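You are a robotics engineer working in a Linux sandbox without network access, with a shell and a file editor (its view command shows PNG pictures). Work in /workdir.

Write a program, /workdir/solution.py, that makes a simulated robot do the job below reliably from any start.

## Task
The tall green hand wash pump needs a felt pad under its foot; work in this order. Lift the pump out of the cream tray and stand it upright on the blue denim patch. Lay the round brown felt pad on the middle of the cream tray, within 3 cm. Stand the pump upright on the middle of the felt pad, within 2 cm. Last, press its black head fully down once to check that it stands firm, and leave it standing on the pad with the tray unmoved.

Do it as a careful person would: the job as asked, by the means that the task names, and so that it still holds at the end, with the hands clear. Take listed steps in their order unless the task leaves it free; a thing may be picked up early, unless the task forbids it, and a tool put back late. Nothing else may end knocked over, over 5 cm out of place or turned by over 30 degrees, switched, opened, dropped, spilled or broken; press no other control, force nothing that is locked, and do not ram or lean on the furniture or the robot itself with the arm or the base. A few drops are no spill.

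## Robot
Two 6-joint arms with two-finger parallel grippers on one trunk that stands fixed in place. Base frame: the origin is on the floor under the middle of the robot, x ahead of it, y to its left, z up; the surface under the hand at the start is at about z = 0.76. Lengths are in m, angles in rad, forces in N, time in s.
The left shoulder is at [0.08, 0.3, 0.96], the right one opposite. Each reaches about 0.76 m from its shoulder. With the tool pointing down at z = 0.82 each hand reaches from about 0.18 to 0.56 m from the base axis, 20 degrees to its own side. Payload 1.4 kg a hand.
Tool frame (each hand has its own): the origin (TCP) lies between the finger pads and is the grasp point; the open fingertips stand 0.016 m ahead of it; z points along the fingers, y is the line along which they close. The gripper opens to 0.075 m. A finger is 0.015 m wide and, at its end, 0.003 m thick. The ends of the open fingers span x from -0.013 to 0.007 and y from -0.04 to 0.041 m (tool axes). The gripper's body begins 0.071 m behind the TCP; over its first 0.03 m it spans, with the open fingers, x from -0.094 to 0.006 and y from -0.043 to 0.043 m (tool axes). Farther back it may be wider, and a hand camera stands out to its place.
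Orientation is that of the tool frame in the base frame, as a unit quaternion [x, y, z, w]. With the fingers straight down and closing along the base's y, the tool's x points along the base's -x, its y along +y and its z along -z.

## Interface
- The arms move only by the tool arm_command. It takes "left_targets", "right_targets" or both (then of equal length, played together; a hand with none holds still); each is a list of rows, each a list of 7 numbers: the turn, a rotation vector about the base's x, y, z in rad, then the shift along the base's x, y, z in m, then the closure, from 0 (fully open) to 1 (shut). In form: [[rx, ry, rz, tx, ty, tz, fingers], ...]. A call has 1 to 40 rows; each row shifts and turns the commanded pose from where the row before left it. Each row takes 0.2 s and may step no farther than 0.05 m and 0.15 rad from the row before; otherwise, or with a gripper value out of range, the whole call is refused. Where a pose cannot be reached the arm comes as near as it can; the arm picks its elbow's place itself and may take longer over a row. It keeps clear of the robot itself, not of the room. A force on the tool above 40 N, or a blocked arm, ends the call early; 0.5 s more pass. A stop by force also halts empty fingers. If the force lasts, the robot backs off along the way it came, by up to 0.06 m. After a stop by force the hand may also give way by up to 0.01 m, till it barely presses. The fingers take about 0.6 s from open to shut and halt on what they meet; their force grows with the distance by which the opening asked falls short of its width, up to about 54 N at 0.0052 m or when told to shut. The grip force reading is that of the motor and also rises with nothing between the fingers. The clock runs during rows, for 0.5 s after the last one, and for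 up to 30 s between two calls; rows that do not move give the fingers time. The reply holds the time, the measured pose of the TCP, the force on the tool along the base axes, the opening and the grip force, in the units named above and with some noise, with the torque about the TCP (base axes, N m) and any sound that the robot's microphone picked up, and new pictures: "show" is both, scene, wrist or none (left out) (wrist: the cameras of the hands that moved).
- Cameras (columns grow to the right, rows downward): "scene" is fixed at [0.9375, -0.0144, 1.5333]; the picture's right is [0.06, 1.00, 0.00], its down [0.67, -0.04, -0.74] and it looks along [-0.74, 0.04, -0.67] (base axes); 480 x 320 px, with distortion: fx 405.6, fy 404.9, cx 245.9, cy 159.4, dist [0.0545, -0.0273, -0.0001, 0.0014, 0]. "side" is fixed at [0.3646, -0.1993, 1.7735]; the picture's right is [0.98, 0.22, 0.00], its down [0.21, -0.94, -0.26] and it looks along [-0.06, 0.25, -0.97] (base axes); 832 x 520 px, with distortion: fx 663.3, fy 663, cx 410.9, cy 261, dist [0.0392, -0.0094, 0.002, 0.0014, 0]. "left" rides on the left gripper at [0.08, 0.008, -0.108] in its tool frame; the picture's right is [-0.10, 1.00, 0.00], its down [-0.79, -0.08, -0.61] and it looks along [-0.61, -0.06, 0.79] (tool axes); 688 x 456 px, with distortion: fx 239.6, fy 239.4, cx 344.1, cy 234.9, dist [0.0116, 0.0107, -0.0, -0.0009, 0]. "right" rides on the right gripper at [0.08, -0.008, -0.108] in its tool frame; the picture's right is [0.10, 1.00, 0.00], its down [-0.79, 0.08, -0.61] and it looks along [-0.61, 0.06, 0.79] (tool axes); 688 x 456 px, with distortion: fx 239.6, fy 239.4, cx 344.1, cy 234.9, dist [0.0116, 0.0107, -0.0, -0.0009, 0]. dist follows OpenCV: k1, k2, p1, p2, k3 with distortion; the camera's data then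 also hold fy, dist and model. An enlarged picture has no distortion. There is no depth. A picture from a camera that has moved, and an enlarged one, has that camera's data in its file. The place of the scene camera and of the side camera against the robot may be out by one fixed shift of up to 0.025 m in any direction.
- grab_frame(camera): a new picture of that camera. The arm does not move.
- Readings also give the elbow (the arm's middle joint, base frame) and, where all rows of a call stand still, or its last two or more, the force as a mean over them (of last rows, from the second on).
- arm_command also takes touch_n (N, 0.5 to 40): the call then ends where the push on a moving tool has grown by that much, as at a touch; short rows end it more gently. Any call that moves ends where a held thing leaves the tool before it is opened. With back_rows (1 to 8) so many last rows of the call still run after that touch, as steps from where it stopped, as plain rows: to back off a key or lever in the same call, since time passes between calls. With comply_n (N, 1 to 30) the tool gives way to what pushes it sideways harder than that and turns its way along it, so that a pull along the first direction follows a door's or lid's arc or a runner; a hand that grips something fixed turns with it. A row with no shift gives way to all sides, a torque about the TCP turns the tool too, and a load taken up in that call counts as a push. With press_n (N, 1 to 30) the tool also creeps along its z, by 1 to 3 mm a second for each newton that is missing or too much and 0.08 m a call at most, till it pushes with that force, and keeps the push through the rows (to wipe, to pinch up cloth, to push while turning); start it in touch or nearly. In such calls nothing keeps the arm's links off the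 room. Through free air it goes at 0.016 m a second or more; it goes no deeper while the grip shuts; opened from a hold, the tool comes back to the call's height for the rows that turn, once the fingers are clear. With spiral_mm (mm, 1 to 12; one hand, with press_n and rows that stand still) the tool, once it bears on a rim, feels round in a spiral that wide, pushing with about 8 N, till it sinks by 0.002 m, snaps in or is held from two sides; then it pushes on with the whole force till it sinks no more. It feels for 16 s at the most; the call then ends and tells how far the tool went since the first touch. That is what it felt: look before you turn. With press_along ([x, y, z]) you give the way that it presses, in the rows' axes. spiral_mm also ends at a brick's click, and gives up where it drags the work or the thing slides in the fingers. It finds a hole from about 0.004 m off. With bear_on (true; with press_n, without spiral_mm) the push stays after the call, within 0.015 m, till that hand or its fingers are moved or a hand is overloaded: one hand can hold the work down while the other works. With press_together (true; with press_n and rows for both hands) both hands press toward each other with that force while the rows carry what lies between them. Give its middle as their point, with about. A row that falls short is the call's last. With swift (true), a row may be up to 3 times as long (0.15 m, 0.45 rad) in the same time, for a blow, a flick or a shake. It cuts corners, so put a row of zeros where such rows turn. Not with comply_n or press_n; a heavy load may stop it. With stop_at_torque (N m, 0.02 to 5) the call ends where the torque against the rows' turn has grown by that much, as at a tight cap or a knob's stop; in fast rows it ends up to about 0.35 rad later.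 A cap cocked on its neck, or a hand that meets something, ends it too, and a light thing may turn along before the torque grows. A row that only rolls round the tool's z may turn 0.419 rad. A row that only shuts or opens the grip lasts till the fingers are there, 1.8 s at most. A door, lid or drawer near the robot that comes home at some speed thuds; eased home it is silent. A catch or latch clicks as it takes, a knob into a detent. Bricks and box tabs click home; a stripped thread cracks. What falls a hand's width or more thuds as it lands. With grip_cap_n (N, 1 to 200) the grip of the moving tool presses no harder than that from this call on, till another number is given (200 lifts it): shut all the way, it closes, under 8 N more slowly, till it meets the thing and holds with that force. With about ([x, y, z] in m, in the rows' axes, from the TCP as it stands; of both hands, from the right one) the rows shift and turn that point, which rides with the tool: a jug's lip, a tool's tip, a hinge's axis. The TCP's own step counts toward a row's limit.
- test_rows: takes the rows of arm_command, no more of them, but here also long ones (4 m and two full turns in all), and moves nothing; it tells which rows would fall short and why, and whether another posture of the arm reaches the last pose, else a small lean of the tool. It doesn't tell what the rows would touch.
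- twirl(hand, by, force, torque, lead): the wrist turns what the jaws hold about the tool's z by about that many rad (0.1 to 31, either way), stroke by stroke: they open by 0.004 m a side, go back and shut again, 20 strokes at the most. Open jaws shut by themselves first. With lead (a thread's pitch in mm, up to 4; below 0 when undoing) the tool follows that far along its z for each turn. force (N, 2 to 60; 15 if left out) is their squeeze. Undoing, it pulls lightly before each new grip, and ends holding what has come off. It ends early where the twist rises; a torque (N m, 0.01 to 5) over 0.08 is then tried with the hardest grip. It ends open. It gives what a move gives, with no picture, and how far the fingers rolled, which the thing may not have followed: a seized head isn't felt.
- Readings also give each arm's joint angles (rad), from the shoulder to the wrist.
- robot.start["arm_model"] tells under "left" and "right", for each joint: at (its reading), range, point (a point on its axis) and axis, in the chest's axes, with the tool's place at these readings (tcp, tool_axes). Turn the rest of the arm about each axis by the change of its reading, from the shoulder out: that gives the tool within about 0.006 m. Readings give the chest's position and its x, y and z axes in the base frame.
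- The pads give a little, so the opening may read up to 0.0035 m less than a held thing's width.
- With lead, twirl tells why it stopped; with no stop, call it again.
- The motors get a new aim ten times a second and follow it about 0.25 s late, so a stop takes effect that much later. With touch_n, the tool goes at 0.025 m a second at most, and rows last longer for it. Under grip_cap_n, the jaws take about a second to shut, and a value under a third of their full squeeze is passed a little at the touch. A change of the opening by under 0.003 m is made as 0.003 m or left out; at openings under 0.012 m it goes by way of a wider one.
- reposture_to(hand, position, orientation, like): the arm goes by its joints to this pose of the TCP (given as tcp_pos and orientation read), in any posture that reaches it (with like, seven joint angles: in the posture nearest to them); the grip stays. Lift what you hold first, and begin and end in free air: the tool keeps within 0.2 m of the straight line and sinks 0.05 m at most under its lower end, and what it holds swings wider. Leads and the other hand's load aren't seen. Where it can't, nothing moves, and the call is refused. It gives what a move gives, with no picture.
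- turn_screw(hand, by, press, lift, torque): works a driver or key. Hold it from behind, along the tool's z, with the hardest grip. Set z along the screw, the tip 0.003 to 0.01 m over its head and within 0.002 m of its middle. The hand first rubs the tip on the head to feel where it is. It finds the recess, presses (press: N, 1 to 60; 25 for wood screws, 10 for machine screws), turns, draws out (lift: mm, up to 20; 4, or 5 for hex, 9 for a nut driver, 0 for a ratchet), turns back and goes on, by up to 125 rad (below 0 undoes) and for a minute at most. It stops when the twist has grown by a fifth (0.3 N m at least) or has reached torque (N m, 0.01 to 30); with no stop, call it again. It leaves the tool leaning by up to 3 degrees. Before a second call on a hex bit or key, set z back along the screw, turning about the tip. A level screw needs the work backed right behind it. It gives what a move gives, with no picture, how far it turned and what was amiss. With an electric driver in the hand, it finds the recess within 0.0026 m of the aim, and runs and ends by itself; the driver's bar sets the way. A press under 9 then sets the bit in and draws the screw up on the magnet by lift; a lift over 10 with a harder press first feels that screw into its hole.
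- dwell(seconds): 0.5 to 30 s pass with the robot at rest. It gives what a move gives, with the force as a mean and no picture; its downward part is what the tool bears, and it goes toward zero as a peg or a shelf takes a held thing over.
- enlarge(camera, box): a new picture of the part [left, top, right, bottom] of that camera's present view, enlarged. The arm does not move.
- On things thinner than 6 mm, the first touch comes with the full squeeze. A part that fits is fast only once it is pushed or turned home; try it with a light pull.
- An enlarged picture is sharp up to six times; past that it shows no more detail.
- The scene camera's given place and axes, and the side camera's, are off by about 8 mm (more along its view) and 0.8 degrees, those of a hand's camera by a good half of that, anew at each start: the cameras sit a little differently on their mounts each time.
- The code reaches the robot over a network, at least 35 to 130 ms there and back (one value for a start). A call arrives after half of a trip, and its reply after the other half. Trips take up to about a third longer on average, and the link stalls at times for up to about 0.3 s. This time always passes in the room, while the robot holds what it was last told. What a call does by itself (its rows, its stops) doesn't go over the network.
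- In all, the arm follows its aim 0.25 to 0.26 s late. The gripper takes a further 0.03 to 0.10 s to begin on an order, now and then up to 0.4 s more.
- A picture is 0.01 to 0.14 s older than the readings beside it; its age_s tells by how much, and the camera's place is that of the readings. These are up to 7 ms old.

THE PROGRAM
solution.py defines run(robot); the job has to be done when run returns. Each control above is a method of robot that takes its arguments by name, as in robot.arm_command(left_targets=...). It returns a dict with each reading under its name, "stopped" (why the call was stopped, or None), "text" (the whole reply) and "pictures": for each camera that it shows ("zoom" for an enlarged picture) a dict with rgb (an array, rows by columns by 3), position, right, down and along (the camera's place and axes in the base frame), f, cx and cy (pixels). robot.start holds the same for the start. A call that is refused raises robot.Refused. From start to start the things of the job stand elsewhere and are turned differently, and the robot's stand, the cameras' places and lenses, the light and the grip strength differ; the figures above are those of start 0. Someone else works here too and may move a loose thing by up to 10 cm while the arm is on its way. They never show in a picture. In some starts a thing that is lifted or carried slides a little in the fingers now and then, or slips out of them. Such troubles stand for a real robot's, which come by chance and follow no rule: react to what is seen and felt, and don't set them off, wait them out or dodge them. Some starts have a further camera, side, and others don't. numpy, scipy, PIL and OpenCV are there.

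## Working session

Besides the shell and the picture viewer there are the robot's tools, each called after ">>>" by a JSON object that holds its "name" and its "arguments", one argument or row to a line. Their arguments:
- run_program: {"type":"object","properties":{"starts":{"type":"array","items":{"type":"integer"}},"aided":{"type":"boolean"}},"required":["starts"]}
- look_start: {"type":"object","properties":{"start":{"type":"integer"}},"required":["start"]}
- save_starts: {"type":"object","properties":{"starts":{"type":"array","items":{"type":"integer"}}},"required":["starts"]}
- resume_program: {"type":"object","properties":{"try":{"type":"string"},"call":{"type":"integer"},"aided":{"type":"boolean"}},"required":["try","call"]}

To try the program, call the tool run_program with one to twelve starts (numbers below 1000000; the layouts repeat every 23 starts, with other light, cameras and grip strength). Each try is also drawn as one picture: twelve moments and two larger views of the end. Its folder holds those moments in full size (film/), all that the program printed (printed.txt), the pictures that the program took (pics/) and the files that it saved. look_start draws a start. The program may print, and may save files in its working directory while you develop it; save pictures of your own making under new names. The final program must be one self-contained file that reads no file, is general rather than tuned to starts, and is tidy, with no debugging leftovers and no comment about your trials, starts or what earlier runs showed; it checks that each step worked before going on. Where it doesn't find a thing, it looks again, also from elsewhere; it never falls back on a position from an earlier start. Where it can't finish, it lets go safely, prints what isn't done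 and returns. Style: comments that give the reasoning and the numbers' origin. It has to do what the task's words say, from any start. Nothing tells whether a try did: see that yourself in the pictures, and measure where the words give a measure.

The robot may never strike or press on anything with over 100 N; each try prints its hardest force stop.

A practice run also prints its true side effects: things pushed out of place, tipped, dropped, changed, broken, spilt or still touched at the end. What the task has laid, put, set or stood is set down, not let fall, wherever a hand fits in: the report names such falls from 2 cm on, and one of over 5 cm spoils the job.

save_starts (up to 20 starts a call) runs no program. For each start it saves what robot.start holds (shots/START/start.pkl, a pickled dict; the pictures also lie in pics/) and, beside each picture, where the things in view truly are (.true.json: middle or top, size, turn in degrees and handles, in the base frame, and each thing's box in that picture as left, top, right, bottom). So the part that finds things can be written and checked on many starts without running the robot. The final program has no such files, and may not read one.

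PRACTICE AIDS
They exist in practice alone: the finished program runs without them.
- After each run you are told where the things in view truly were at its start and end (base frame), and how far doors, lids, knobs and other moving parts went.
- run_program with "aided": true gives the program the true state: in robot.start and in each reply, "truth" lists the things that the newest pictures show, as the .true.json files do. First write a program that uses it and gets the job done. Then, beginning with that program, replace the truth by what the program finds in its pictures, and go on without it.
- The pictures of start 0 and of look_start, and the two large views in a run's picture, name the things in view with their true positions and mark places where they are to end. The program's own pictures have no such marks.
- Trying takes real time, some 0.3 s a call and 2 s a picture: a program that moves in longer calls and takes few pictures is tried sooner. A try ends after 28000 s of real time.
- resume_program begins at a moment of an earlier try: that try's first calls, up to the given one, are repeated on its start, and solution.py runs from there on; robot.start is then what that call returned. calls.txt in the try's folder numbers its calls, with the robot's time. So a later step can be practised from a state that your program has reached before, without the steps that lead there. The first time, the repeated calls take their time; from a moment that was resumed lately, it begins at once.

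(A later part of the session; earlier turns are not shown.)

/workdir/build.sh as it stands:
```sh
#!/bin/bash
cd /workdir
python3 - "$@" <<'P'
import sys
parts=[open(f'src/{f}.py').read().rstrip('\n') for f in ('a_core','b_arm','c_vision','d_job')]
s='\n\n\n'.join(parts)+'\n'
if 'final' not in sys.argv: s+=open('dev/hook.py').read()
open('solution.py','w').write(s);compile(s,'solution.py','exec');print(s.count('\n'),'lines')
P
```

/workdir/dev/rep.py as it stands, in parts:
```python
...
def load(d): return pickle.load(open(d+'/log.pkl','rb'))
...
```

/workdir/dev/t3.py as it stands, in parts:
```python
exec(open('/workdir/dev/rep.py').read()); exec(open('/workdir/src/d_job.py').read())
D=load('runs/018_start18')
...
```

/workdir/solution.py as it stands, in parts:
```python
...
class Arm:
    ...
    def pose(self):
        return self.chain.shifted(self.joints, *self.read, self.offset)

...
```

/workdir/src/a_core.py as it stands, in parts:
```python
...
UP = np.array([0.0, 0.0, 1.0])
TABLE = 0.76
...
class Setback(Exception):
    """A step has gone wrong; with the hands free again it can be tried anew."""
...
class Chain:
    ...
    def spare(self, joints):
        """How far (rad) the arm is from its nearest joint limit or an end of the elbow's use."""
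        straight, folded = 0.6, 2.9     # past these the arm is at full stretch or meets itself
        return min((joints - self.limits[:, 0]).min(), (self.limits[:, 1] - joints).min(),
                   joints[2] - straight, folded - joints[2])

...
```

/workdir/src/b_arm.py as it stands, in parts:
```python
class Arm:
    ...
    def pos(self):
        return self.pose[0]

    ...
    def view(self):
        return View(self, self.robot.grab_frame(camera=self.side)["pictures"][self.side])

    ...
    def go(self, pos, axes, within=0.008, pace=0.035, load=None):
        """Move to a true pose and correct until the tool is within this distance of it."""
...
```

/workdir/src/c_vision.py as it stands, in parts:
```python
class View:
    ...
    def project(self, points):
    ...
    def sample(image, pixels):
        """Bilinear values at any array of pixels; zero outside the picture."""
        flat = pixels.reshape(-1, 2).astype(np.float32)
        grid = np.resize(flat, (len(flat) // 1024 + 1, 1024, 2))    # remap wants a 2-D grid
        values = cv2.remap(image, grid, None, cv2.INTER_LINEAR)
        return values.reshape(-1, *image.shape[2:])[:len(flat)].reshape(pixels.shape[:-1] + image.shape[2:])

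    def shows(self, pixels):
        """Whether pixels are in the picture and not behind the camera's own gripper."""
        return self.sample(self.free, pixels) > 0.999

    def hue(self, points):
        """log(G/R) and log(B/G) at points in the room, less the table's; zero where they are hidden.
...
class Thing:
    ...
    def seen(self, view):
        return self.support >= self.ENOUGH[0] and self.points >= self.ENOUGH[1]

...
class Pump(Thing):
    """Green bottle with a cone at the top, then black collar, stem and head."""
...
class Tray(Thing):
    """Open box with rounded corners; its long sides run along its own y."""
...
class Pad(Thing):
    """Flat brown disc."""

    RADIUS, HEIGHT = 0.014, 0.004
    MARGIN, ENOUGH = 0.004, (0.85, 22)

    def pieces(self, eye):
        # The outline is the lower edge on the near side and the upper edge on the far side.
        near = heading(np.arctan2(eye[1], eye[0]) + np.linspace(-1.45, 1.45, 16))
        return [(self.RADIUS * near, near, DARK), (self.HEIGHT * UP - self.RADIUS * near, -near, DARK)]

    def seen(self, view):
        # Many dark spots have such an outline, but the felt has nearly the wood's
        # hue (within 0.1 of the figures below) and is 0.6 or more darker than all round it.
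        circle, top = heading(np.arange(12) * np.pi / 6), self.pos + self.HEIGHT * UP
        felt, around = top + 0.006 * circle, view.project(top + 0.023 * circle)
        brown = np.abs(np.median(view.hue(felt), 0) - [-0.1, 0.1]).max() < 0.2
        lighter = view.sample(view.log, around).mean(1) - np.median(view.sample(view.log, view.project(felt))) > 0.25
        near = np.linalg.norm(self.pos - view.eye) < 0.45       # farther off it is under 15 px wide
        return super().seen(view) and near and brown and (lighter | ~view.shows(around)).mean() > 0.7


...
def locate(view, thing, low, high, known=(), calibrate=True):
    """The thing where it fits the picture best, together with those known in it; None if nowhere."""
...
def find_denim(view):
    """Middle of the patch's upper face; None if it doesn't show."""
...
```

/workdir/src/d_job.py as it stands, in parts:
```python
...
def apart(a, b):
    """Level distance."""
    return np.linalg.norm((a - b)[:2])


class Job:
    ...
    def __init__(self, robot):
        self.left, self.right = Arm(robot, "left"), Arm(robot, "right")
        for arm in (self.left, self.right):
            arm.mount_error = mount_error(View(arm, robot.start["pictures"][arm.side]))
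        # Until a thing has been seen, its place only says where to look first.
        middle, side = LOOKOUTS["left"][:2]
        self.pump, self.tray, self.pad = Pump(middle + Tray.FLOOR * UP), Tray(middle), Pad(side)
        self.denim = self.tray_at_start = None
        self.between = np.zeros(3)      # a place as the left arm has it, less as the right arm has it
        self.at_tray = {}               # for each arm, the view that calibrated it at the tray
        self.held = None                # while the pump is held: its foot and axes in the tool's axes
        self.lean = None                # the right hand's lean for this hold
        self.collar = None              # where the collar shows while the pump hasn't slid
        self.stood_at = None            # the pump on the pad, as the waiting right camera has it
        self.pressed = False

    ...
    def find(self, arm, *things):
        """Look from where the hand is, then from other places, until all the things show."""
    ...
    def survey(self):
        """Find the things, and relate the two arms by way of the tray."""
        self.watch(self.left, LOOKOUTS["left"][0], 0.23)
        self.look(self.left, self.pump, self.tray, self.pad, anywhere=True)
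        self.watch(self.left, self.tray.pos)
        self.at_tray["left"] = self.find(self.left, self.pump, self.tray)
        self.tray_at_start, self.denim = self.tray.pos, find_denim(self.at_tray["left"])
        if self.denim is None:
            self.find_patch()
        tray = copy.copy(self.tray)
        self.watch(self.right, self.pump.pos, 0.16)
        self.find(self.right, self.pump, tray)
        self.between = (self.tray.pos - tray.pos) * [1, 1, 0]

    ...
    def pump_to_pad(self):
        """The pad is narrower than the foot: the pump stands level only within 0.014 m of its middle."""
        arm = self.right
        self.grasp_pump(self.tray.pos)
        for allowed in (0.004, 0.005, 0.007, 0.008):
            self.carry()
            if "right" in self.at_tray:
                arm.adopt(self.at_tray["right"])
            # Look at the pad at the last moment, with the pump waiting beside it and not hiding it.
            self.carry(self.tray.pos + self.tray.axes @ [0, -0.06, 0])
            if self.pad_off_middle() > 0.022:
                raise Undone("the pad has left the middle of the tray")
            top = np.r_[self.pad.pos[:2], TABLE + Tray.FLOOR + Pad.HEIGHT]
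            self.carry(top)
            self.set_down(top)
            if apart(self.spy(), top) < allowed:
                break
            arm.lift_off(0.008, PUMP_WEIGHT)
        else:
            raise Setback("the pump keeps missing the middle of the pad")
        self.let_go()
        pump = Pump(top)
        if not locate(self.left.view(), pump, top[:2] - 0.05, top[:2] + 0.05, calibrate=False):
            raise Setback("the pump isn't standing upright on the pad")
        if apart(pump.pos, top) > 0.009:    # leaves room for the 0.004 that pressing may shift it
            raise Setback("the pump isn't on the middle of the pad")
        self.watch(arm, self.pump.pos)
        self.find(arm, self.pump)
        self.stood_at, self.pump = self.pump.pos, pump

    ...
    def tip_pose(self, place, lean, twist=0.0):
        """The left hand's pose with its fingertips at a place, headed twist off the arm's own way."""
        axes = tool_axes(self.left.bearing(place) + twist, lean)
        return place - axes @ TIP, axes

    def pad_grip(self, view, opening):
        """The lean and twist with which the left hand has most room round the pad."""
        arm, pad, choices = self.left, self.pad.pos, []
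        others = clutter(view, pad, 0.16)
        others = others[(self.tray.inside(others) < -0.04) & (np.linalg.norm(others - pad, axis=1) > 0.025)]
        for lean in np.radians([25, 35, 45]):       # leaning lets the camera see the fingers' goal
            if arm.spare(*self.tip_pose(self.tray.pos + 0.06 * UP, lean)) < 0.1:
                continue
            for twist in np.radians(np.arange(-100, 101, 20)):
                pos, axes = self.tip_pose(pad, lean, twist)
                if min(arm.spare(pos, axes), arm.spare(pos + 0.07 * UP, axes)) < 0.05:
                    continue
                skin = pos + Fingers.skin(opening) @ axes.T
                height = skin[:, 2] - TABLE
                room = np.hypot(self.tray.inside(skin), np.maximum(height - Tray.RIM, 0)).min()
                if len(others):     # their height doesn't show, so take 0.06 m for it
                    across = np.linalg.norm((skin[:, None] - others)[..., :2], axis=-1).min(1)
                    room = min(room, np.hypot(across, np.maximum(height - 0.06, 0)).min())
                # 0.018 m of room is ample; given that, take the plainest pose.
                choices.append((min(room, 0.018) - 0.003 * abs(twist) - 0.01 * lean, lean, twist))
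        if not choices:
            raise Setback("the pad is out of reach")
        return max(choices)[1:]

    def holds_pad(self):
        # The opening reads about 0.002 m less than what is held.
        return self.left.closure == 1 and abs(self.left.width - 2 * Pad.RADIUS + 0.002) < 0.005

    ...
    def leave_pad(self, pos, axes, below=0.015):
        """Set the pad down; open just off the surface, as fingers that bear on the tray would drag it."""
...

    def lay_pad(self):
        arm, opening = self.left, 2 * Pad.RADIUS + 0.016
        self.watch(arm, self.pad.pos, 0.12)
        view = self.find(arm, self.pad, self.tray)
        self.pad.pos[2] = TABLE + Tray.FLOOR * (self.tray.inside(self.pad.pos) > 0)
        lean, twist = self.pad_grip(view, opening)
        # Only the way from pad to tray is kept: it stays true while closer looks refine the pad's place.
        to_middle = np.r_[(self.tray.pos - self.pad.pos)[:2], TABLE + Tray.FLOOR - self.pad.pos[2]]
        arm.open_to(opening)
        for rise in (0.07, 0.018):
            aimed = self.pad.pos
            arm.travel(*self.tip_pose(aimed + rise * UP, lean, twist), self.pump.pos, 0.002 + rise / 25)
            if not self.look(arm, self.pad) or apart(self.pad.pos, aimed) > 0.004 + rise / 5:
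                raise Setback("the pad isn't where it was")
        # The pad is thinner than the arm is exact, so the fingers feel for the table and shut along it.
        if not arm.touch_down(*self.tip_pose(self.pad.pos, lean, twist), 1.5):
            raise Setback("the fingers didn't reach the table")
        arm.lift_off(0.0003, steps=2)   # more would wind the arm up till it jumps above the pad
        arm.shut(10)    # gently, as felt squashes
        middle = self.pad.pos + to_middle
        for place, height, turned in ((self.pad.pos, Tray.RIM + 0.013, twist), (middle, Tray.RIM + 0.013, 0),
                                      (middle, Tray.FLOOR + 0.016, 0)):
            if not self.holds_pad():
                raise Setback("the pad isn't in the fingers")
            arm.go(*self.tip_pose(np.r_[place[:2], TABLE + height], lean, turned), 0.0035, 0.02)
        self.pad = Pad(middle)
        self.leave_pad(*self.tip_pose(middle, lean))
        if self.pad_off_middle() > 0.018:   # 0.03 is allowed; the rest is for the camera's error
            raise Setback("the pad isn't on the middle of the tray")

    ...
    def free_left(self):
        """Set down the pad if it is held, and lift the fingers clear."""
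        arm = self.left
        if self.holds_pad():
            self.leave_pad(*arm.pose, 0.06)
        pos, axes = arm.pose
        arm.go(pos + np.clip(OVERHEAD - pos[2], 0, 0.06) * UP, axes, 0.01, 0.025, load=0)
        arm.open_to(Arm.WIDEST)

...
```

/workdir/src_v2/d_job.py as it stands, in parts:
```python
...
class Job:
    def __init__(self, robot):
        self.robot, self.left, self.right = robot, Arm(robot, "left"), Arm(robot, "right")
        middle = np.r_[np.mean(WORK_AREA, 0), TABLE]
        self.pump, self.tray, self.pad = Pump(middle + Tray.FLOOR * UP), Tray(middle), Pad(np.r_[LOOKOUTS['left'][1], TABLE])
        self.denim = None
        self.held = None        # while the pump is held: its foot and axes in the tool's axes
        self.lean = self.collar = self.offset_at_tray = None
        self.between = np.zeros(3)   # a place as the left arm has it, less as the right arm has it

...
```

```bash
cd /workdir && grep -h ">> pad_grip" runs/01[6-9]*/trace.txt runs/02*/trace.txt | sort | uniq -c; python3 - <<'P'
def sub(f, a, b):
    s=open(f).read(); assert s.count(a)==1,(f,a,s.count(a)); open(f,'w').write(s.replace(a,b))
V='src/c_vision.py'; J='src/d_job.py'
sub(V, """    MARGIN, ENOUGH = 0.004, (0.85, 22)
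""", """    MARGIN, ENOUGH = 0.004, (0.55, 18)
""")
sub(V, """        brown = np.abs(np.median(view.hue(felt), 0) - [-0.1, 0.1]).max() < 0.2
        lighter = view.sample(view.log, around).mean(1) - np.median(view.sample(view.log, view.project(felt))) > 0.25
        near = np.linalg.norm(self.pos - view.eye) < 0.45       # farther off it is under 15 px wide
        return super().seen(view) and near and brown and (lighter | ~view.shows(around)).mean() > 0.7
""", """        brown = np.abs(np.median(view.hue(felt), 0) - [-0.05, 0.15]).max() < 0.18
        lighter = view.sample(view.log, around).mean(1) - np.median(view.sample(view.log, view.project(felt))) > 0.25
        clear = self.support > 0.85 and self.points > 22 and (lighter | ~view.shows(around)).mean() > 0.7
        # Just ahead of the fingers a shadow may take part of its outline; beyond 0.45 m it is under 15 px wide.
        distance = np.linalg.norm(self.pos - view.eye)
        return super().seen(view) and brown and (distance < 0.23 or clear and distance < 0.45)
""")
sub(J, "self.denim = self.tray_at_start = None", "self.denim = None")
sub(J, """        self.tray_at_start, self.denim = self.tray.pos, find_denim(self.at_tray["left"])
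""", """        self.denim = find_denim(self.at_tray["left"])
""")
sub(J, '''    def pad_grip(self, view, opening):''', '''    def tray_leans(self):
        """The leans with which the left hand reaches the tray's middle.

        Some lean lets the camera see the fingers' goal; past 45 degrees it would meet the table.
        """
        leans, above = np.radians([25, 35, 45]), self.tray.pos + 0.06 * UP
        return [lean for lean in leans if self.left.spare(*self.tip_pose(above, lean)) > 0.1] or leans[-1:]

    def pad_grip(self, view, opening):''')
sub(J, """        for lean in np.radians([25, 35, 45]):       # leaning lets the camera see the fingers' goal
            if arm.spare(*self.tip_pose(self.tray.pos + 0.06 * UP, lean)) < 0.1:
                continue
""", """        for lean in self.tray_leans():
""")
sub(J, '''    def lay_pad(self):
        arm, opening''', '''    def carry_pad(self, place, lean, twist=0.0, height=Tray.RIM + 0.013):
        if not self.holds_pad():
            raise Setback("the pad isn't in the fingers")
        self.left.go(*self.tip_pose(np.r_[place[:2], TABLE + height], lean, twist), 0.0035, 0.02)

    def pick_pad(self):
        """Pinch the pad by its edge and lift it over the rim's height; returns the hand's lean."""
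        arm, opening''')
sub(J, """        # Only the way from pad to tray is kept: it stays true while closer looks refine the pad's place.
        to_middle = np.r_[(self.tray.pos - self.pad.pos)[:2], TABLE + Tray.FLOOR - self.pad.pos[2]]
""", "")
sub(J, """        middle = self.pad.pos + to_middle
        for place, height, turned in ((self.pad.pos, Tray.RIM + 0.013, twist), (middle, Tray.RIM + 0.013, 0),
                                      (middle, Tray.FLOOR + 0.016, 0)):
            if not self.holds_pad():
                raise Setback("the pad isn't in the fingers")
            arm.go(*self.tip_pose(np.r_[place[:2], TABLE + height], lean, turned), 0.0035, 0.02)
        self.pad = Pad(middle)
        self.leave_pad(*self.tip_pose(middle, lean))
""", """        self.carry_pad(self.pad.pos, lean, twist)
        return lean

    def lay_pad(self):
        lean = self.pick_pad()
        for _ in range(4):      # follow the tray if it has been moved meanwhile
            lean = max(lean, min(self.tray_leans()))
            self.carry_pad(self.tray.pos, lean)
            self.find(self.left, self.tray)
            if apart(self.left.pos, self.tray.pos) < 0.025:
                break
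        else:
            raise Setback("the pad can't be brought over the tray")
        self.pad = Pad(np.r_[self.tray.pos[:2], TABLE + Tray.FLOOR])
        self.carry_pad(self.pad.pos, lean, height=Tray.FLOOR + 0.016)
        self.leave_pad(*self.tip_pose(self.pad.pos, lean))
""")
sub(J, """        pump = Pump(top)
        if not locate(self.left.view(), pump, top[:2] - 0.05, top[:2] + 0.05, calibrate=False):
            raise Setback("the pump isn't standing upright on the pad")
        if apart(pump.pos, top) > 0.009:    # leaves room for the 0.004 that pressing may shift it
            raise Setback("the pump isn't on the middle of the pad")
""", """        view, pump, pad = self.left.view(), Pump(top), copy.copy(self.pad)
        if not locate(view, pump, top[:2] - 0.05, top[:2] + 0.05, calibrate=False):
            raise Setback("the pump isn't standing upright on the pad")
        # The foot has to hide the pad, and to leave room for the 0.004 that pressing may shift it.
        if apart(pump.pos, top) > 0.009 or locate(view, pad, top[:2] - 0.12, top[:2] + 0.12, calibrate=False):
            raise Setback("the pump isn't on the middle of the pad")
""")
sub(J, """        self.find(self.left, self.pump, self.tray)
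        if apart(self.tray.pos, self.tray_at_start) > 0.02:     # the camera has it to about 0.01
            raise Setback("the tray isn't where it was at first")
""", """        before = self.tray.pos      # as seen before the pump came back
        self.find(self.left, self.pump, self.tray)
        if apart(self.tray.pos, before) > 0.015:    # the camera has it to about 0.008
            raise Setback("the tray has shifted")
""")
P
./build.sh; cat dev/mkexp.py | head -30; cat runs/021_start2014/calls.txt | sed -n 60,70p
```

```text
      6    >> pad_grip [ 25. -20.]
      2    >> pad_grip [ 25. -40.]
      1    >> pad_grip [ 25. -60.]
      2    >> pad_grip [ 25. -80.]
     24    >> pad_grip [25.  0.]
      1    >> pad_grip [25. 20.]
      1    >> pad_grip [25. 40.]
      1    >> pad_grip [25. 80.]
      1    >> pad_grip [35. 20.]
      3    >> pad_grip [35. 40.]
1288 lines
import sys,pickle
D=pickle.load(open(sys.argv[1]+'/log.pkl','rb'));S=D['start']
s=''.join(open(f'/workdir/src/{f}.py').read()+'\n\n' for f in ('a_core','b_arm','c_vision'))
s+='MODEL=%r\n'%{k:S[k] for k in ('arm_model','chest position')}
s+='''
np.set_printoptions(precision=1,suppress=True,linewidth=200)
class W:
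    def __init__(s,r): s.r=r; s.start={**r.start,**MODEL}; s.last=r.start
    def __getattr__(s,n):
        def f(**k):
            s.last=getattr(s.r,n)(**k); return s.last
        return f
def head(r):
    t={t['name']:t for t in r.grab_frame(camera='right')['truth']}
    return t['hand wash pump head']['now'],t['hand wash pump']['centre'],t['hand wash pump']['tilt']
'''
s+=open(sys.argv[2]).read()
open('/workdir/solution.py','w').write(s)
60 71.8 s arm_command
61 72.8 s arm_command
62 73.8 s arm_command
63 74.7 s arm_command
64 77.3 s arm_command
65 78.9 s arm_command
66 79.8 s arm_command
67 83.2 s arm_command
68 84.6 s arm_command
69 85.7 s arm_command
70 86.7 s arm_command
```

>>> {"name": "run_program", "arguments": {
  "starts": [2014,2010,2009],
  "aided": true
}}

```text
start 2014: the program ran to its end; ended at 208 s after 187 calls; force stops 0; side effects: none; picture: runs/022_start2014/film.png
truly, at the start (base frame, m): hand wash pump middle [0.435, 0.0, 0.84], turned 90.0 degrees; denim patch middle [0.432, -0.268, 0.763], its own corners [[0.519, -0.32, 0.763], [0.505, -0.203, 0.765], [0.348, -0.218, 0.763], [0.362, -0.335, 0.763]], 100% lying open; felt pad middle [0.36, 0.152, 0.762], turned 84.0 degrees; guest tray middle [0.435, 0.0, 0.777], turned 90.0 degrees; hand wash pump head middle [0.442, 0.0, 0.939], slid to -0.0 (shut 0.0, open 0.013); red wool cake middle [0.406, 0.35, 0.79], turned -90.0 degrees; wool winder crank middle [0.479, 0.51, 0.829], turned to 0.0 degrees (shut 0.0, open 180.0); sewing machine sew key middle [0.586, -0.448, 0.925], slid to -0.0 (shut 0.0, open 0.002); wool winder spindle middle [0.536, 0.51, 0.873], turned to 0.0 degrees (shut 0.0, open 90.0); sewing machine foot lifter middle [0.626, -0.403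, 0.943], turned to 40.0 degrees (shut 0.0, open 40.0); sewing machine presser foot middle [0.628, -0.448, 0.852], slid to 0.016 (shut 0.0, open 0.016); blue thread spool middle [0.666, -0.19, 0.781], turned 90.0 degrees; white bobbin middle [0.686, -0.27, 0.766], turned 90.0 degrees; brass thimble middle [0.626, -0.11, 0.771], turned 90.0 degrees; bare steel bobbin middle [0.736, -0.31, 0.766], turned 90.0 degrees; button press ram middle [0.701, 0.079, 0.937], slid to 0.0 (shut 0.0, open 0.076)
truly, at the end (base frame, m): hand wash pump middle [0.429, 0.0, 0.844], turned 108.0 degrees; denim patch middle [0.432, -0.268, 0.763], its own corners [[0.519, -0.32, 0.763], [0.505, -0.203, 0.765], [0.348, -0.218, 0.763], [0.362, -0.335, 0.763]], 100% lying open; felt pad middle [0.429, 0.0, 0.766], turned 120.0 degrees; guest tray middle [0.435, 0.0, 0.777], turned 90.0 degrees; hand wash pump head middle [0.435, 0.002, 0.943], slid to -0.0 (shut 0.0, open 0.013); red wool cake middle [0.406, 0.35, 0.79], turned -90.0 degrees; button press lever middle [0.629, 0.048, 1.082], turned to 0.0 degrees (shut 0.0, open 66.0); brass thimble middle [0.626, -0.11, 0.771], turned 90.0 degrees; button press ram middle [0.701, 0.079, 0.937], slid to 0.0 (shut 0.0, open 0.076); blue thread spool middle [0.666, -0.19, 0.781], turned 90.0 degrees
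truly, parts that move: hand wash pump head slides from 0 (shut) to 13 (open) mm: -0 at the start, -0 to 13 on the way, -0 at the end; wool winder crank turns from 0 (shut) to 180 (open) degrees: 0 at the start, 0 to 0 on the way, 0 at the end; sewing machine sew key slides from 0 (shut) to 2 (open) mm: -0 at the start, -0 to -0 on the way, -0 at the end; wool winder spindle turns from 0 (shut) to 90 (open) degrees: 0 at the start, 0 to 0 on the way, 0 at the end; sewing machine foot lifter turns from 0 (shut) to 40 (open) degrees: 40 at the start, 40 to 40 on the way, 40 at the end; sewing machine presser foot slides from 0 (shut) to 16 (open) mm: 16 at the start, 16 to 16 on the way, 16 at the end; button press ram slides from 0 (shut) to 76 (open) mm: 0 at the start, 0 to 0 on the way, 0 at the end; button press lever turns from 0 (shut) to 66 (open) degrees: 0 at the start, 0 to 0 on the way, 0 at the end
Setback: the right arm was stopped: stopped in row 9 (right hand): the held thing left the tool; the commanded pose is now the measured one.
Finished.
calls 187 pics 56 time 208.0

start 2010: the program ran to its end; ended at 209 s after 191 calls; force stops 0; side effects: none; picture: runs/022_start2010/film.png
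truly, at the start (base frame, m): hand wash pump middle [0.485, 0.05, 0.84], turned 90.0 degrees; denim patch middle [0.482, -0.218, 0.763], its own corners [[0.569, -0.27, 0.763], [0.555, -0.153, 0.765], [0.398, -0.168, 0.763], [0.412, -0.285, 0.763]], 100% lying open; felt pad middle [0.561, 0.25, 0.762], turned 0.0 degrees; guest tray middle [0.485, 0.05, 0.777], turned 90.0 degrees; hand wash pump head middle [0.492, 0.05, 0.939], slid to -0.0 (shut 0.0, open 0.013); red wool cake middle [0.456, 0.4, 0.79], turned -90.0 degrees; sewing machine sew key middle [0.636, -0.398, 0.925], slid to -0.0 (shut 0.0, open 0.002); sewing machine foot lifter middle [0.676, -0.353, 0.943], turned to 40.0 degrees (shut 0.0, open 40.0); wool winder crank middle [0.529, 0.56, 0.829], turned to 0.0 degrees (shut 0.0, open 180.0); sewing machine presser foot middle [0.678, -0.398, 0.852], slid to 0.016 (shut 0.0, open 0.016); wool winder spindle middle [0.586, 0.56, 0.873], turned to 0.0 degrees (shut 0.0, open 90.0); white bobbin middle [0.736, -0.22, 0.766], turned 90.0 degrees; blue thread spool middle [0.716, -0.14, 0.781], turned 90.0 degrees; sewing machine middle [0.676, -0.53, 0.899], turned -90.0 degrees; brass thimble middle [0.676, -0.06, 0.771], turned 90.0 degrees; button press ram middle [0.751, 0.129, 0.937], slid to 0.0 (shut 0.0, open 0.076)
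truly, at the end (base frame, m): hand wash pump middle [0.477, 0.049, 0.844], turned 117.0 degrees; denim patch middle [0.482, -0.218, 0.763], its own corners [[0.569, -0.27, 0.763], [0.555, -0.153, 0.765], [0.398, -0.168, 0.763], [0.412, -0.285, 0.763]], 100% lying open; felt pad middle [0.48, 0.047, 0.766], turned -19.0 degrees; guest tray middle [0.485, 0.05, 0.777], turned 90.0 degrees; hand wash pump head middle [0.483, 0.052, 0.943], slid to -0.0 (shut 0.0, open 0.013); red wool cake middle [0.456, 0.4, 0.79], turned -90.0 degrees; button press lever middle [0.679, 0.098, 1.082], turned to 0.0 degrees (shut 0.0, open 66.0); brass thimble middle [0.676, -0.06, 0.771], turned 90.0 degrees; button press ram middle [0.751, 0.129, 0.937], slid to 0.0 (shut 0.0, open 0.076); blue thread spool middle [0.716, -0.14, 0.781], turned 90.0 degrees; sewing machine foot lifter middle [0.676, -0.353, 0.943], turned to 40.0 degrees (shut 0.0, open 40.0); sewing machine sew key middle [0.636, -0.398, 0.925], slid to -0.0 (shut 0.0, open 0.002)
truly, parts that move: hand wash pump head slides from 0 (shut) to 13 (open) mm: -0 at the start, -0 to 13 on the way, -0 at the end; sewing machine sew key slides from 0 (shut) to 2 (open) mm: -0 at the start, -0 to -0 on the way, -0 at the end; sewing machine foot lifter turns from 0 (shut) to 40 (open) degrees: 40 at the start, 40 to 40 on the way, 40 at the end; wool winder crank turns from 0 (shut) to 180 (open) degrees: 0 at the start, 0 to 0 on the way, 0 at the end; sewing machine presser foot slides from 0 (shut) to 16 (open) mm: 16 at the start, 16 to 16 on the way, 16 at the end; wool winder spindle turns from 0 (shut) to 90 (open) degrees: 0 at the start, 0 to 0 on the way, 0 at the end; button press ram slides from 0 (shut) to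 76 (open) mm: 0 at the start, 0 to 0 on the way, 0 at the end; button press lever turns from 0 (shut) to 66 (open) degrees: 0 at the start, 0 to 0 on the way, 0 at the end
Setback: the right arm was stopped: stopped in row 8 (right hand): the held thing left the tool; the commanded pose is now the measured one.
Finished.
calls 191 pics 56 time 209.1

start 2009: the program ran to its end; ended at 189 s after 172 calls; force stops 0; side effects: none; picture: runs/022_start2009/film.png
truly, at the start (base frame, m): hand wash pump middle [0.485, 0.1, 0.84], turned 90.0 degrees; denim patch middle [0.482, -0.168, 0.763], its own corners [[0.569, -0.22, 0.763], [0.555, -0.103, 0.765], [0.398, -0.118, 0.763], [0.412, -0.235, 0.763]], 100% lying open; felt pad middle [0.441, 0.301, 0.762], turned 150.0 degrees; guest tray middle [0.485, 0.1, 0.777], turned 90.0 degrees; hand wash pump head middle [0.492, 0.1, 0.939], slid to -0.0 (shut 0.0, open 0.013); red wool cake middle [0.456, 0.45, 0.79], turned -90.0 degrees; sewing machine foot lifter middle [0.676, -0.303, 0.943], turned to 40.0 degrees (shut 0.0, open 40.0); sewing machine presser foot middle [0.678, -0.348, 0.852], slid to 0.016 (shut 0.0, open 0.016); wool winder crank middle [0.529, 0.61, 0.829], turned to 0.0 degrees (shut 0.0, open 180.0); sewing machine middle [0.676, -0.48, 0.899], turned -90.0 degrees; wool winder spindle middle [0.586, 0.61, 0.873], turned to 0.0 degrees (shut 0.0, open 90.0); button press lever middle [0.679, 0.148, 1.082], turned to 0.0 degrees (shut 0.0, open 66.0); button press ram middle [0.751, 0.179, 0.937], slid to 0.0 (shut 0.0, open 0.076); white thread spool middle [0.676, -0.49, 1.049], turned 90.0 degrees; white bobbin middle [0.736, -0.17, 0.766], turned 90.0 degrees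; sewing machine switch middle [0.618, -0.62, 0.85], turned to -7.0 degrees (shut -7.0, open 7.0)
truly, at the end (base frame, m): hand wash pump middle [0.484, 0.101, 0.844], turned 92.0 degrees; denim patch middle [0.482, -0.168, 0.763], its own corners [[0.569, -0.22, 0.763], [0.555, -0.103, 0.765], [0.398, -0.118, 0.763], [0.412, -0.235, 0.763]], 100% lying open; guest tray middle [0.485, 0.1, 0.777], turned 90.0 degrees; hand wash pump head middle [0.491, 0.101, 0.943], slid to -0.0 (shut 0.0, open 0.013); red wool cake middle [0.456, 0.45, 0.79], turned -90.0 degrees; brass thimble middle [0.676, -0.01, 0.771], turned 90.0 degrees; button press lever middle [0.679, 0.148, 1.082], turned to 0.0 degrees (shut 0.0, open 66.0); blue thread spool middle [0.716, -0.09, 0.781], turned 90.0 degrees; sewing machine foot lifter middle [0.676, -0.303, 0.943], turned to 40.0 degrees (shut 0.0, open 40.0); sewing machine sew key middle [0.636, -0.348, 0.925], slid to -0.0 (shut 0.0, open 0.002); button press ram middle [0.751, 0.179, 0.937], slid to 0.0 (shut 0.0, open 0.076)
truly, parts that move: hand wash pump head slides from 0 (shut) to 13 (open) mm: -0 at the start, -0 to 13 on the way, -0 at the end; sewing machine foot lifter turns from 0 (shut) to 40 (open) degrees: 40 at the start, 40 to 40 on the way, 40 at the end; sewing machine presser foot slides from 0 (shut) to 16 (open) mm: 16 at the start, 16 to 16 on the way, 16 at the end; wool winder crank turns from 0 (shut) to 180 (open) degrees: 0 at the start, 0 to 0 on the way, 0 at the end; wool winder spindle turns from 0 (shut) to 90 (open) degrees: 0 at the start, 0 to 0 on the way, 0 at the end; button press lever turns from 0 (shut) to 66 (open) degrees: 0 at the start, 0 to 0 on the way, 0 at the end; button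 press ram slides from 0 (shut) to 76 (open) mm: 0 at the start, 0 to 0 on the way, 0 at the end; sewing machine switch turns from -7 (shut) to 7 (open) degrees: -7 at the start, -7 to -7 on the way, -7 at the end
Finished.
calls 172 pics 52 time 188.8
```

>>> {"name": "resume_program", "arguments": {
  "try": "runs/021_start2014",
  "call": 0,
  "aided": true
}}

```text
refused: call: 1 to 282 in that try
```

```bash
cd /workdir && for d in runs/022_*; do sed -n '/== carry_pad/,/== leave_pad/p' $d/trace.txt | grep -v '^==' | cut -c1-170; echo; done
```

```text
64 l mv [ 1.1  0.7 43.5] at [423.9 298.7 818.8] err [-0.8 -0.  -4. ] [-0.1  0.4 -0.1] F [ 0.5 -0.9 -2.9] w 25.0
65 l mv [0.8 0.  4. ] at [424.5 298.8 821.8] err [-0.2  0.1 -1. ] [-0.1  0.2  0.1] F [ 0.5  0.2 -1.9] w 25.0
66 l mv [  45.5 -196.9    1. ] at [472.5 102.8 827.4] err [2.6 0.9 4.6] [ 0.2 -0.8  0.2] F [-3.2  3.7  0.2] w 25.0
67 l mv [-2.6 -0.9 -4.6] at [468.7 100.5 822.3] err [-1.3 -1.5 -0.5] [-0.5  0.3 -0.3] F [-0.4  0.6  2.3] w 25.0
68 PIC left foot [ 472. -168.  764.] tilt [0. 0.]/0 pad [491 103 805] tray [485 100] denim [ 482 -168] 
     locate Tray 0.87/67 [466.   96.5 759.8] tilt [-0. -0.] moved [-7.6 -3.7  0. ] dtcp [-3.3  2.4 -2.4] [0.7 0.6 0.5]
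69 l mv [ -3.   -4.5 -24.1] at [463.4  98.8 795.4] err [ 1.1  0.4 -0.4] [-0.1  0.1  0.1] F [0.3 0.1 1.6] w 25.0

64 l mv [-0.6  2.3 42.3] at [552.3 247.5 811.3] err [ -2.4   2.3 -11.4] [ 0.2  1.1 -0.1] F [ 0.1 -1.2 -1.6] w 25.5
65 l mv [ 2.4 -2.3 11.4] at [554.6 244.8 822.8] err [-0.2 -0.5  0. ] [0.1 0.2 0.1] F [ 0.1  0.5 -2.9] w 25.5
66 l mv [ -72.6 -188.7   -0. ] at [483.2  54.4 829.9] err [ 1.2 -1.6  7.2] [-0.7 -0.7 -0.2] F [-4.4  3.   0.4] w 25.5
67 l mv [-1.2  1.6 -7.2] at [483.1  55.9 824.3] err [ 1.1 -0.1  1.6] [ 0.1 -0.2 -0.1] F [-2.5  0.3  1.5] w 25.5
68 PIC left foot [ 485.8 -218.2  764. ] tilt [-1. -1.]/1 pad [490  65 805] tray [485  50] denim [ 482 -218] 
     locate Tray 0.72/53 [473.9  34.5 760.1] tilt [-0.  -0.1] moved [-11.6 -19.5   0.1] dtcp [-3.1  0.3 -3.5] [-0.5  1.  -1.1]
69 l mv [ -9.6 -19.5 -25.1] at [470.9  36.9 794.9] err [ 0.4  0.2 -0.9] [-0.1  0.3  0.5] F [-0.3  0.1  2. ] w 25.5

62 l mv [ 0.2  0.5 44.1] at [358.1 150.2 819.7] err [-0.7  0.9 -3. ] [ 0.4  0.5 -0.1] F [ 0.3  0.4 -2.6] w 25.2
63 l mv [  66.3 -157.     3. ] at [424.8  -8.3 826.6] err [ 0.4 -1.6  3.8] [-0.3 -0.2  0.2] F [-3.3  3.5  0.7] w 25.2
64 l mv [-0.4  1.6 -3.8] at [425.1  -7.9 823.9] err [ 0.7 -1.2  1.1] [-0.3 -0.8 -0.1] F [-0.3  0.7  1.3] w 25.2
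65 PIC left foot [ 426. -272.  764.] tilt [0. 0.]/0 pad [430  -4 806] tray [435   0] denim [ 432 -268] 
     locate Tray 0.78/52 [422.4  -5.9 759.9] tilt [ 0. -0.] moved [-5.   3.5  0. ] dtcp [-4.5  2.3 -4.7] [ 0.2  1.3 -1. ]
66 l mv [ -1.2   2.4 -23.4] at [418.5  -3.7 794.9] err [-0.8 -0.4 -0.8] [0.2 0.4 0. ] F [-0.7  0.7  2.1] w 25.2
```

```bash
cd /workdir && python3 - <<'P'
def sub(f, a, b):
    s=open(f).read(); assert s.count(a)==1,(f,a,s.count(a)); open(f,'w').write(s.replace(a,b))
J='src/d_job.py'
sub(J, """        for _ in range(4):      # follow the tray if it has been moved meanwhile
            lean = max(lean, min(self.tray_leans()))
            self.carry_pad(self.tray.pos, lean)
            self.find(self.left, self.tray)
            if apart(self.left.pos, self.tray.pos) < 0.025:
                break
        else:
            raise Setback("the pad can't be brought over the tray")
        self.pad = Pad(np.r_[self.tray.pos[:2], TABLE + Tray.FLOOR])
        self.carry_pad(self.pad.pos, lean, height=Tray.FLOOR + 0.016)
""", """        for _ in range(3):      # follow the tray if it has been moved meanwhile
            aimed, lean = self.tray.pos, max(lean, min(self.tray_leans()))
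            self.carry_pad(aimed, lean)
            self.find(self.left, self.tray)
            if apart(self.tray.pos, aimed) < 0.03:
                break
        self.pad = Pad(np.r_[self.tray.pos[:2], TABLE + Tray.FLOOR])
        self.carry_pad(self.pad.pos, lean)
        self.carry_pad(self.pad.pos, lean, height=Tray.FLOOR + 0.016)
""")
sub(J, """        if self.holds_pad():
            self.leave_pad(*arm.pose, 0.06)
""", """        if self.holds_pad():
            self.carry_pad(self.pad.pos, np.arccos(-arm.pose[1][2, 2]))
            self.leave_pad(*arm.pose, 0.06)
""")
sub(J, '"""Set down the pad if it is held, and lift the fingers clear."""', '"""Set down the pad if it is held, where it lay or was to lie, and lift the fingers clear."""')
P
cat > dev/resume.py <<'P'
"""append to solution.py what is needed to start from call 1 of a logged try"""
import sys,pickle
S=pickle.load(open(sys.argv[1]+'/log.pkl','rb'))['start']
open('/workdir/solution.py','a').write('''
_MODEL=%r
_run1=run
class _W:
    def __init__(s,r):
        s.r=r; s.start={**r.start,**_MODEL,'pictures':{c:r.grab_frame(camera=c)['pictures'][c] for c in ('left','right')}}
    def __getattr__(s,n): return getattr(s.r,n)
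def run(robot): _run1(_W(robot))
'''%{k:S[k] for k in ('arm_model','chest position')})
P
./build.sh; python3 dev/resume.py runs/021_start2014
```

```text
1288 lines
```

>>> {"name": "resume_program", "arguments": {
  "try": "runs/021_start2014",
  "call": 1,
  "aided": true
}}

```text
start 2014: the program ran to its end; ended at 219 s after 198 calls; force stops 0; side effects: none; picture: runs/023_start2014/film.png
truly, at the start (base frame, m): hand wash pump middle [0.435, 0.0, 0.84], turned 90.0 degrees; denim patch middle [0.432, -0.268, 0.763], its own corners [[0.519, -0.32, 0.763], [0.505, -0.203, 0.765], [0.348, -0.218, 0.763], [0.362, -0.335, 0.763]], 100% lying open; felt pad middle [0.36, 0.152, 0.762], turned 84.0 degrees; guest tray middle [0.435, 0.0, 0.777], turned 90.0 degrees; hand wash pump head middle [0.442, 0.0, 0.939], slid to -0.0 (shut 0.0, open 0.013); red wool cake middle [0.406, 0.35, 0.79], turned -90.0 degrees; wool winder crank middle [0.479, 0.51, 0.829], turned to 0.0 degrees (shut 0.0, open 180.0); sewing machine sew key middle [0.586, -0.448, 0.925], slid to -0.0 (shut 0.0, open 0.002); wool winder spindle middle [0.536, 0.51, 0.873], turned to 0.0 degrees (shut 0.0, open 90.0); sewing machine foot lifter middle [0.626, -0.403, 0.943], turned to 40.0 degrees (shut 0.0, open 40.0); sewing machine presser foot middle [0.628, -0.448, 0.852], slid to 0.016 (shut 0.0, open 0.016); blue thread spool middle [0.666, -0.19, 0.781], turned 90.0 degrees; white bobbin middle [0.686, -0.27, 0.766], turned 90.0 degrees; brass thimble middle [0.626, -0.11, 0.771], turned 90.0 degrees; bare steel bobbin middle [0.736, -0.31, 0.766], turned 90.0 degrees; button press ram middle [0.701, 0.079, 0.937], slid to 0.0 (shut 0.0, open 0.076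)
truly, at the end (base frame, m): hand wash pump middle [0.525, -0.042, 0.844], turned 106.0 degrees; denim patch middle [0.432, -0.268, 0.763], its own corners [[0.519, -0.32, 0.763], [0.505, -0.203, 0.765], [0.348, -0.218, 0.763], [0.362, -0.335, 0.763]], 100% lying open; felt pad middle [0.525, -0.047, 0.766], turned 122.0 degrees; guest tray middle [0.521, -0.043, 0.777], turned 91.0 degrees; hand wash pump head middle [0.532, -0.039, 0.943], slid to -0.0 (shut 0.0, open 0.013); button press lever middle [0.629, 0.048, 1.082], turned to 0.0 degrees (shut 0.0, open 66.0); red wool cake middle [0.406, 0.35, 0.79], turned -90.0 degrees; brass thimble middle [0.626, -0.11, 0.771], turned 90.0 degrees; button press ram middle [0.701, 0.079, 0.937], slid to 0.0 (shut 0.0, open 0.076); blue thread spool middle [0.666, -0.19, 0.781], turned 90.0 degrees; sewing machine foot lifter middle [0.626, -0.403, 0.943], turned to 40.0 degrees (shut 0.0, open 40.0); sewing machine sew key middle [0.586, -0.448, 0.925], slid to -0.0 (shut 0.0, open 0.002); sewing machine needle bar middle [0.614, -0.448, 0.88], slid to 0.0003 (shut 0.0, open 0.015); white bobbin middle [0.686, -0.27, 0.766], turned 90.0 degrees; sewing machine presser foot middle [0.628, -0.448, 0.852], slid to 0.016 (shut 0.0, open 0.016)
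truly, parts that move: hand wash pump head slides from 0 (shut) to 13 (open) mm: -0 at the start, -0 to 13 on the way, -0 at the end; wool winder crank turns from 0 (shut) to 180 (open) degrees: 0 at the start, 0 to 0 on the way, 0 at the end; sewing machine sew key slides from 0 (shut) to 2 (open) mm: -0 at the start, -0 to -0 on the way, -0 at the end; wool winder spindle turns from 0 (shut) to 90 (open) degrees: 0 at the start, 0 to 0 on the way, 0 at the end; sewing machine foot lifter turns from 0 (shut) to 40 (open) degrees: 40 at the start, 40 to 40 on the way, 40 at the end; sewing machine presser foot slides from 0 (shut) to 16 (open) mm: 16 at the start, 16 to 16 on the way, 16 at the end; button press ram slides from 0 (shut) to 76 (open) mm: 0 at the start, 0 to 0 on the way, 0 at the end; button press lever turns from 0 (shut) to 66 (open) degrees: 0 at the start, 0 to 0 on the way, 0 at the end
Setback: the right arm was stopped: stopped in row 7 (right hand): the held thing left the tool; the commanded pose is now the measured one.
Finished.
calls 196 pics 59 time 218.4
```

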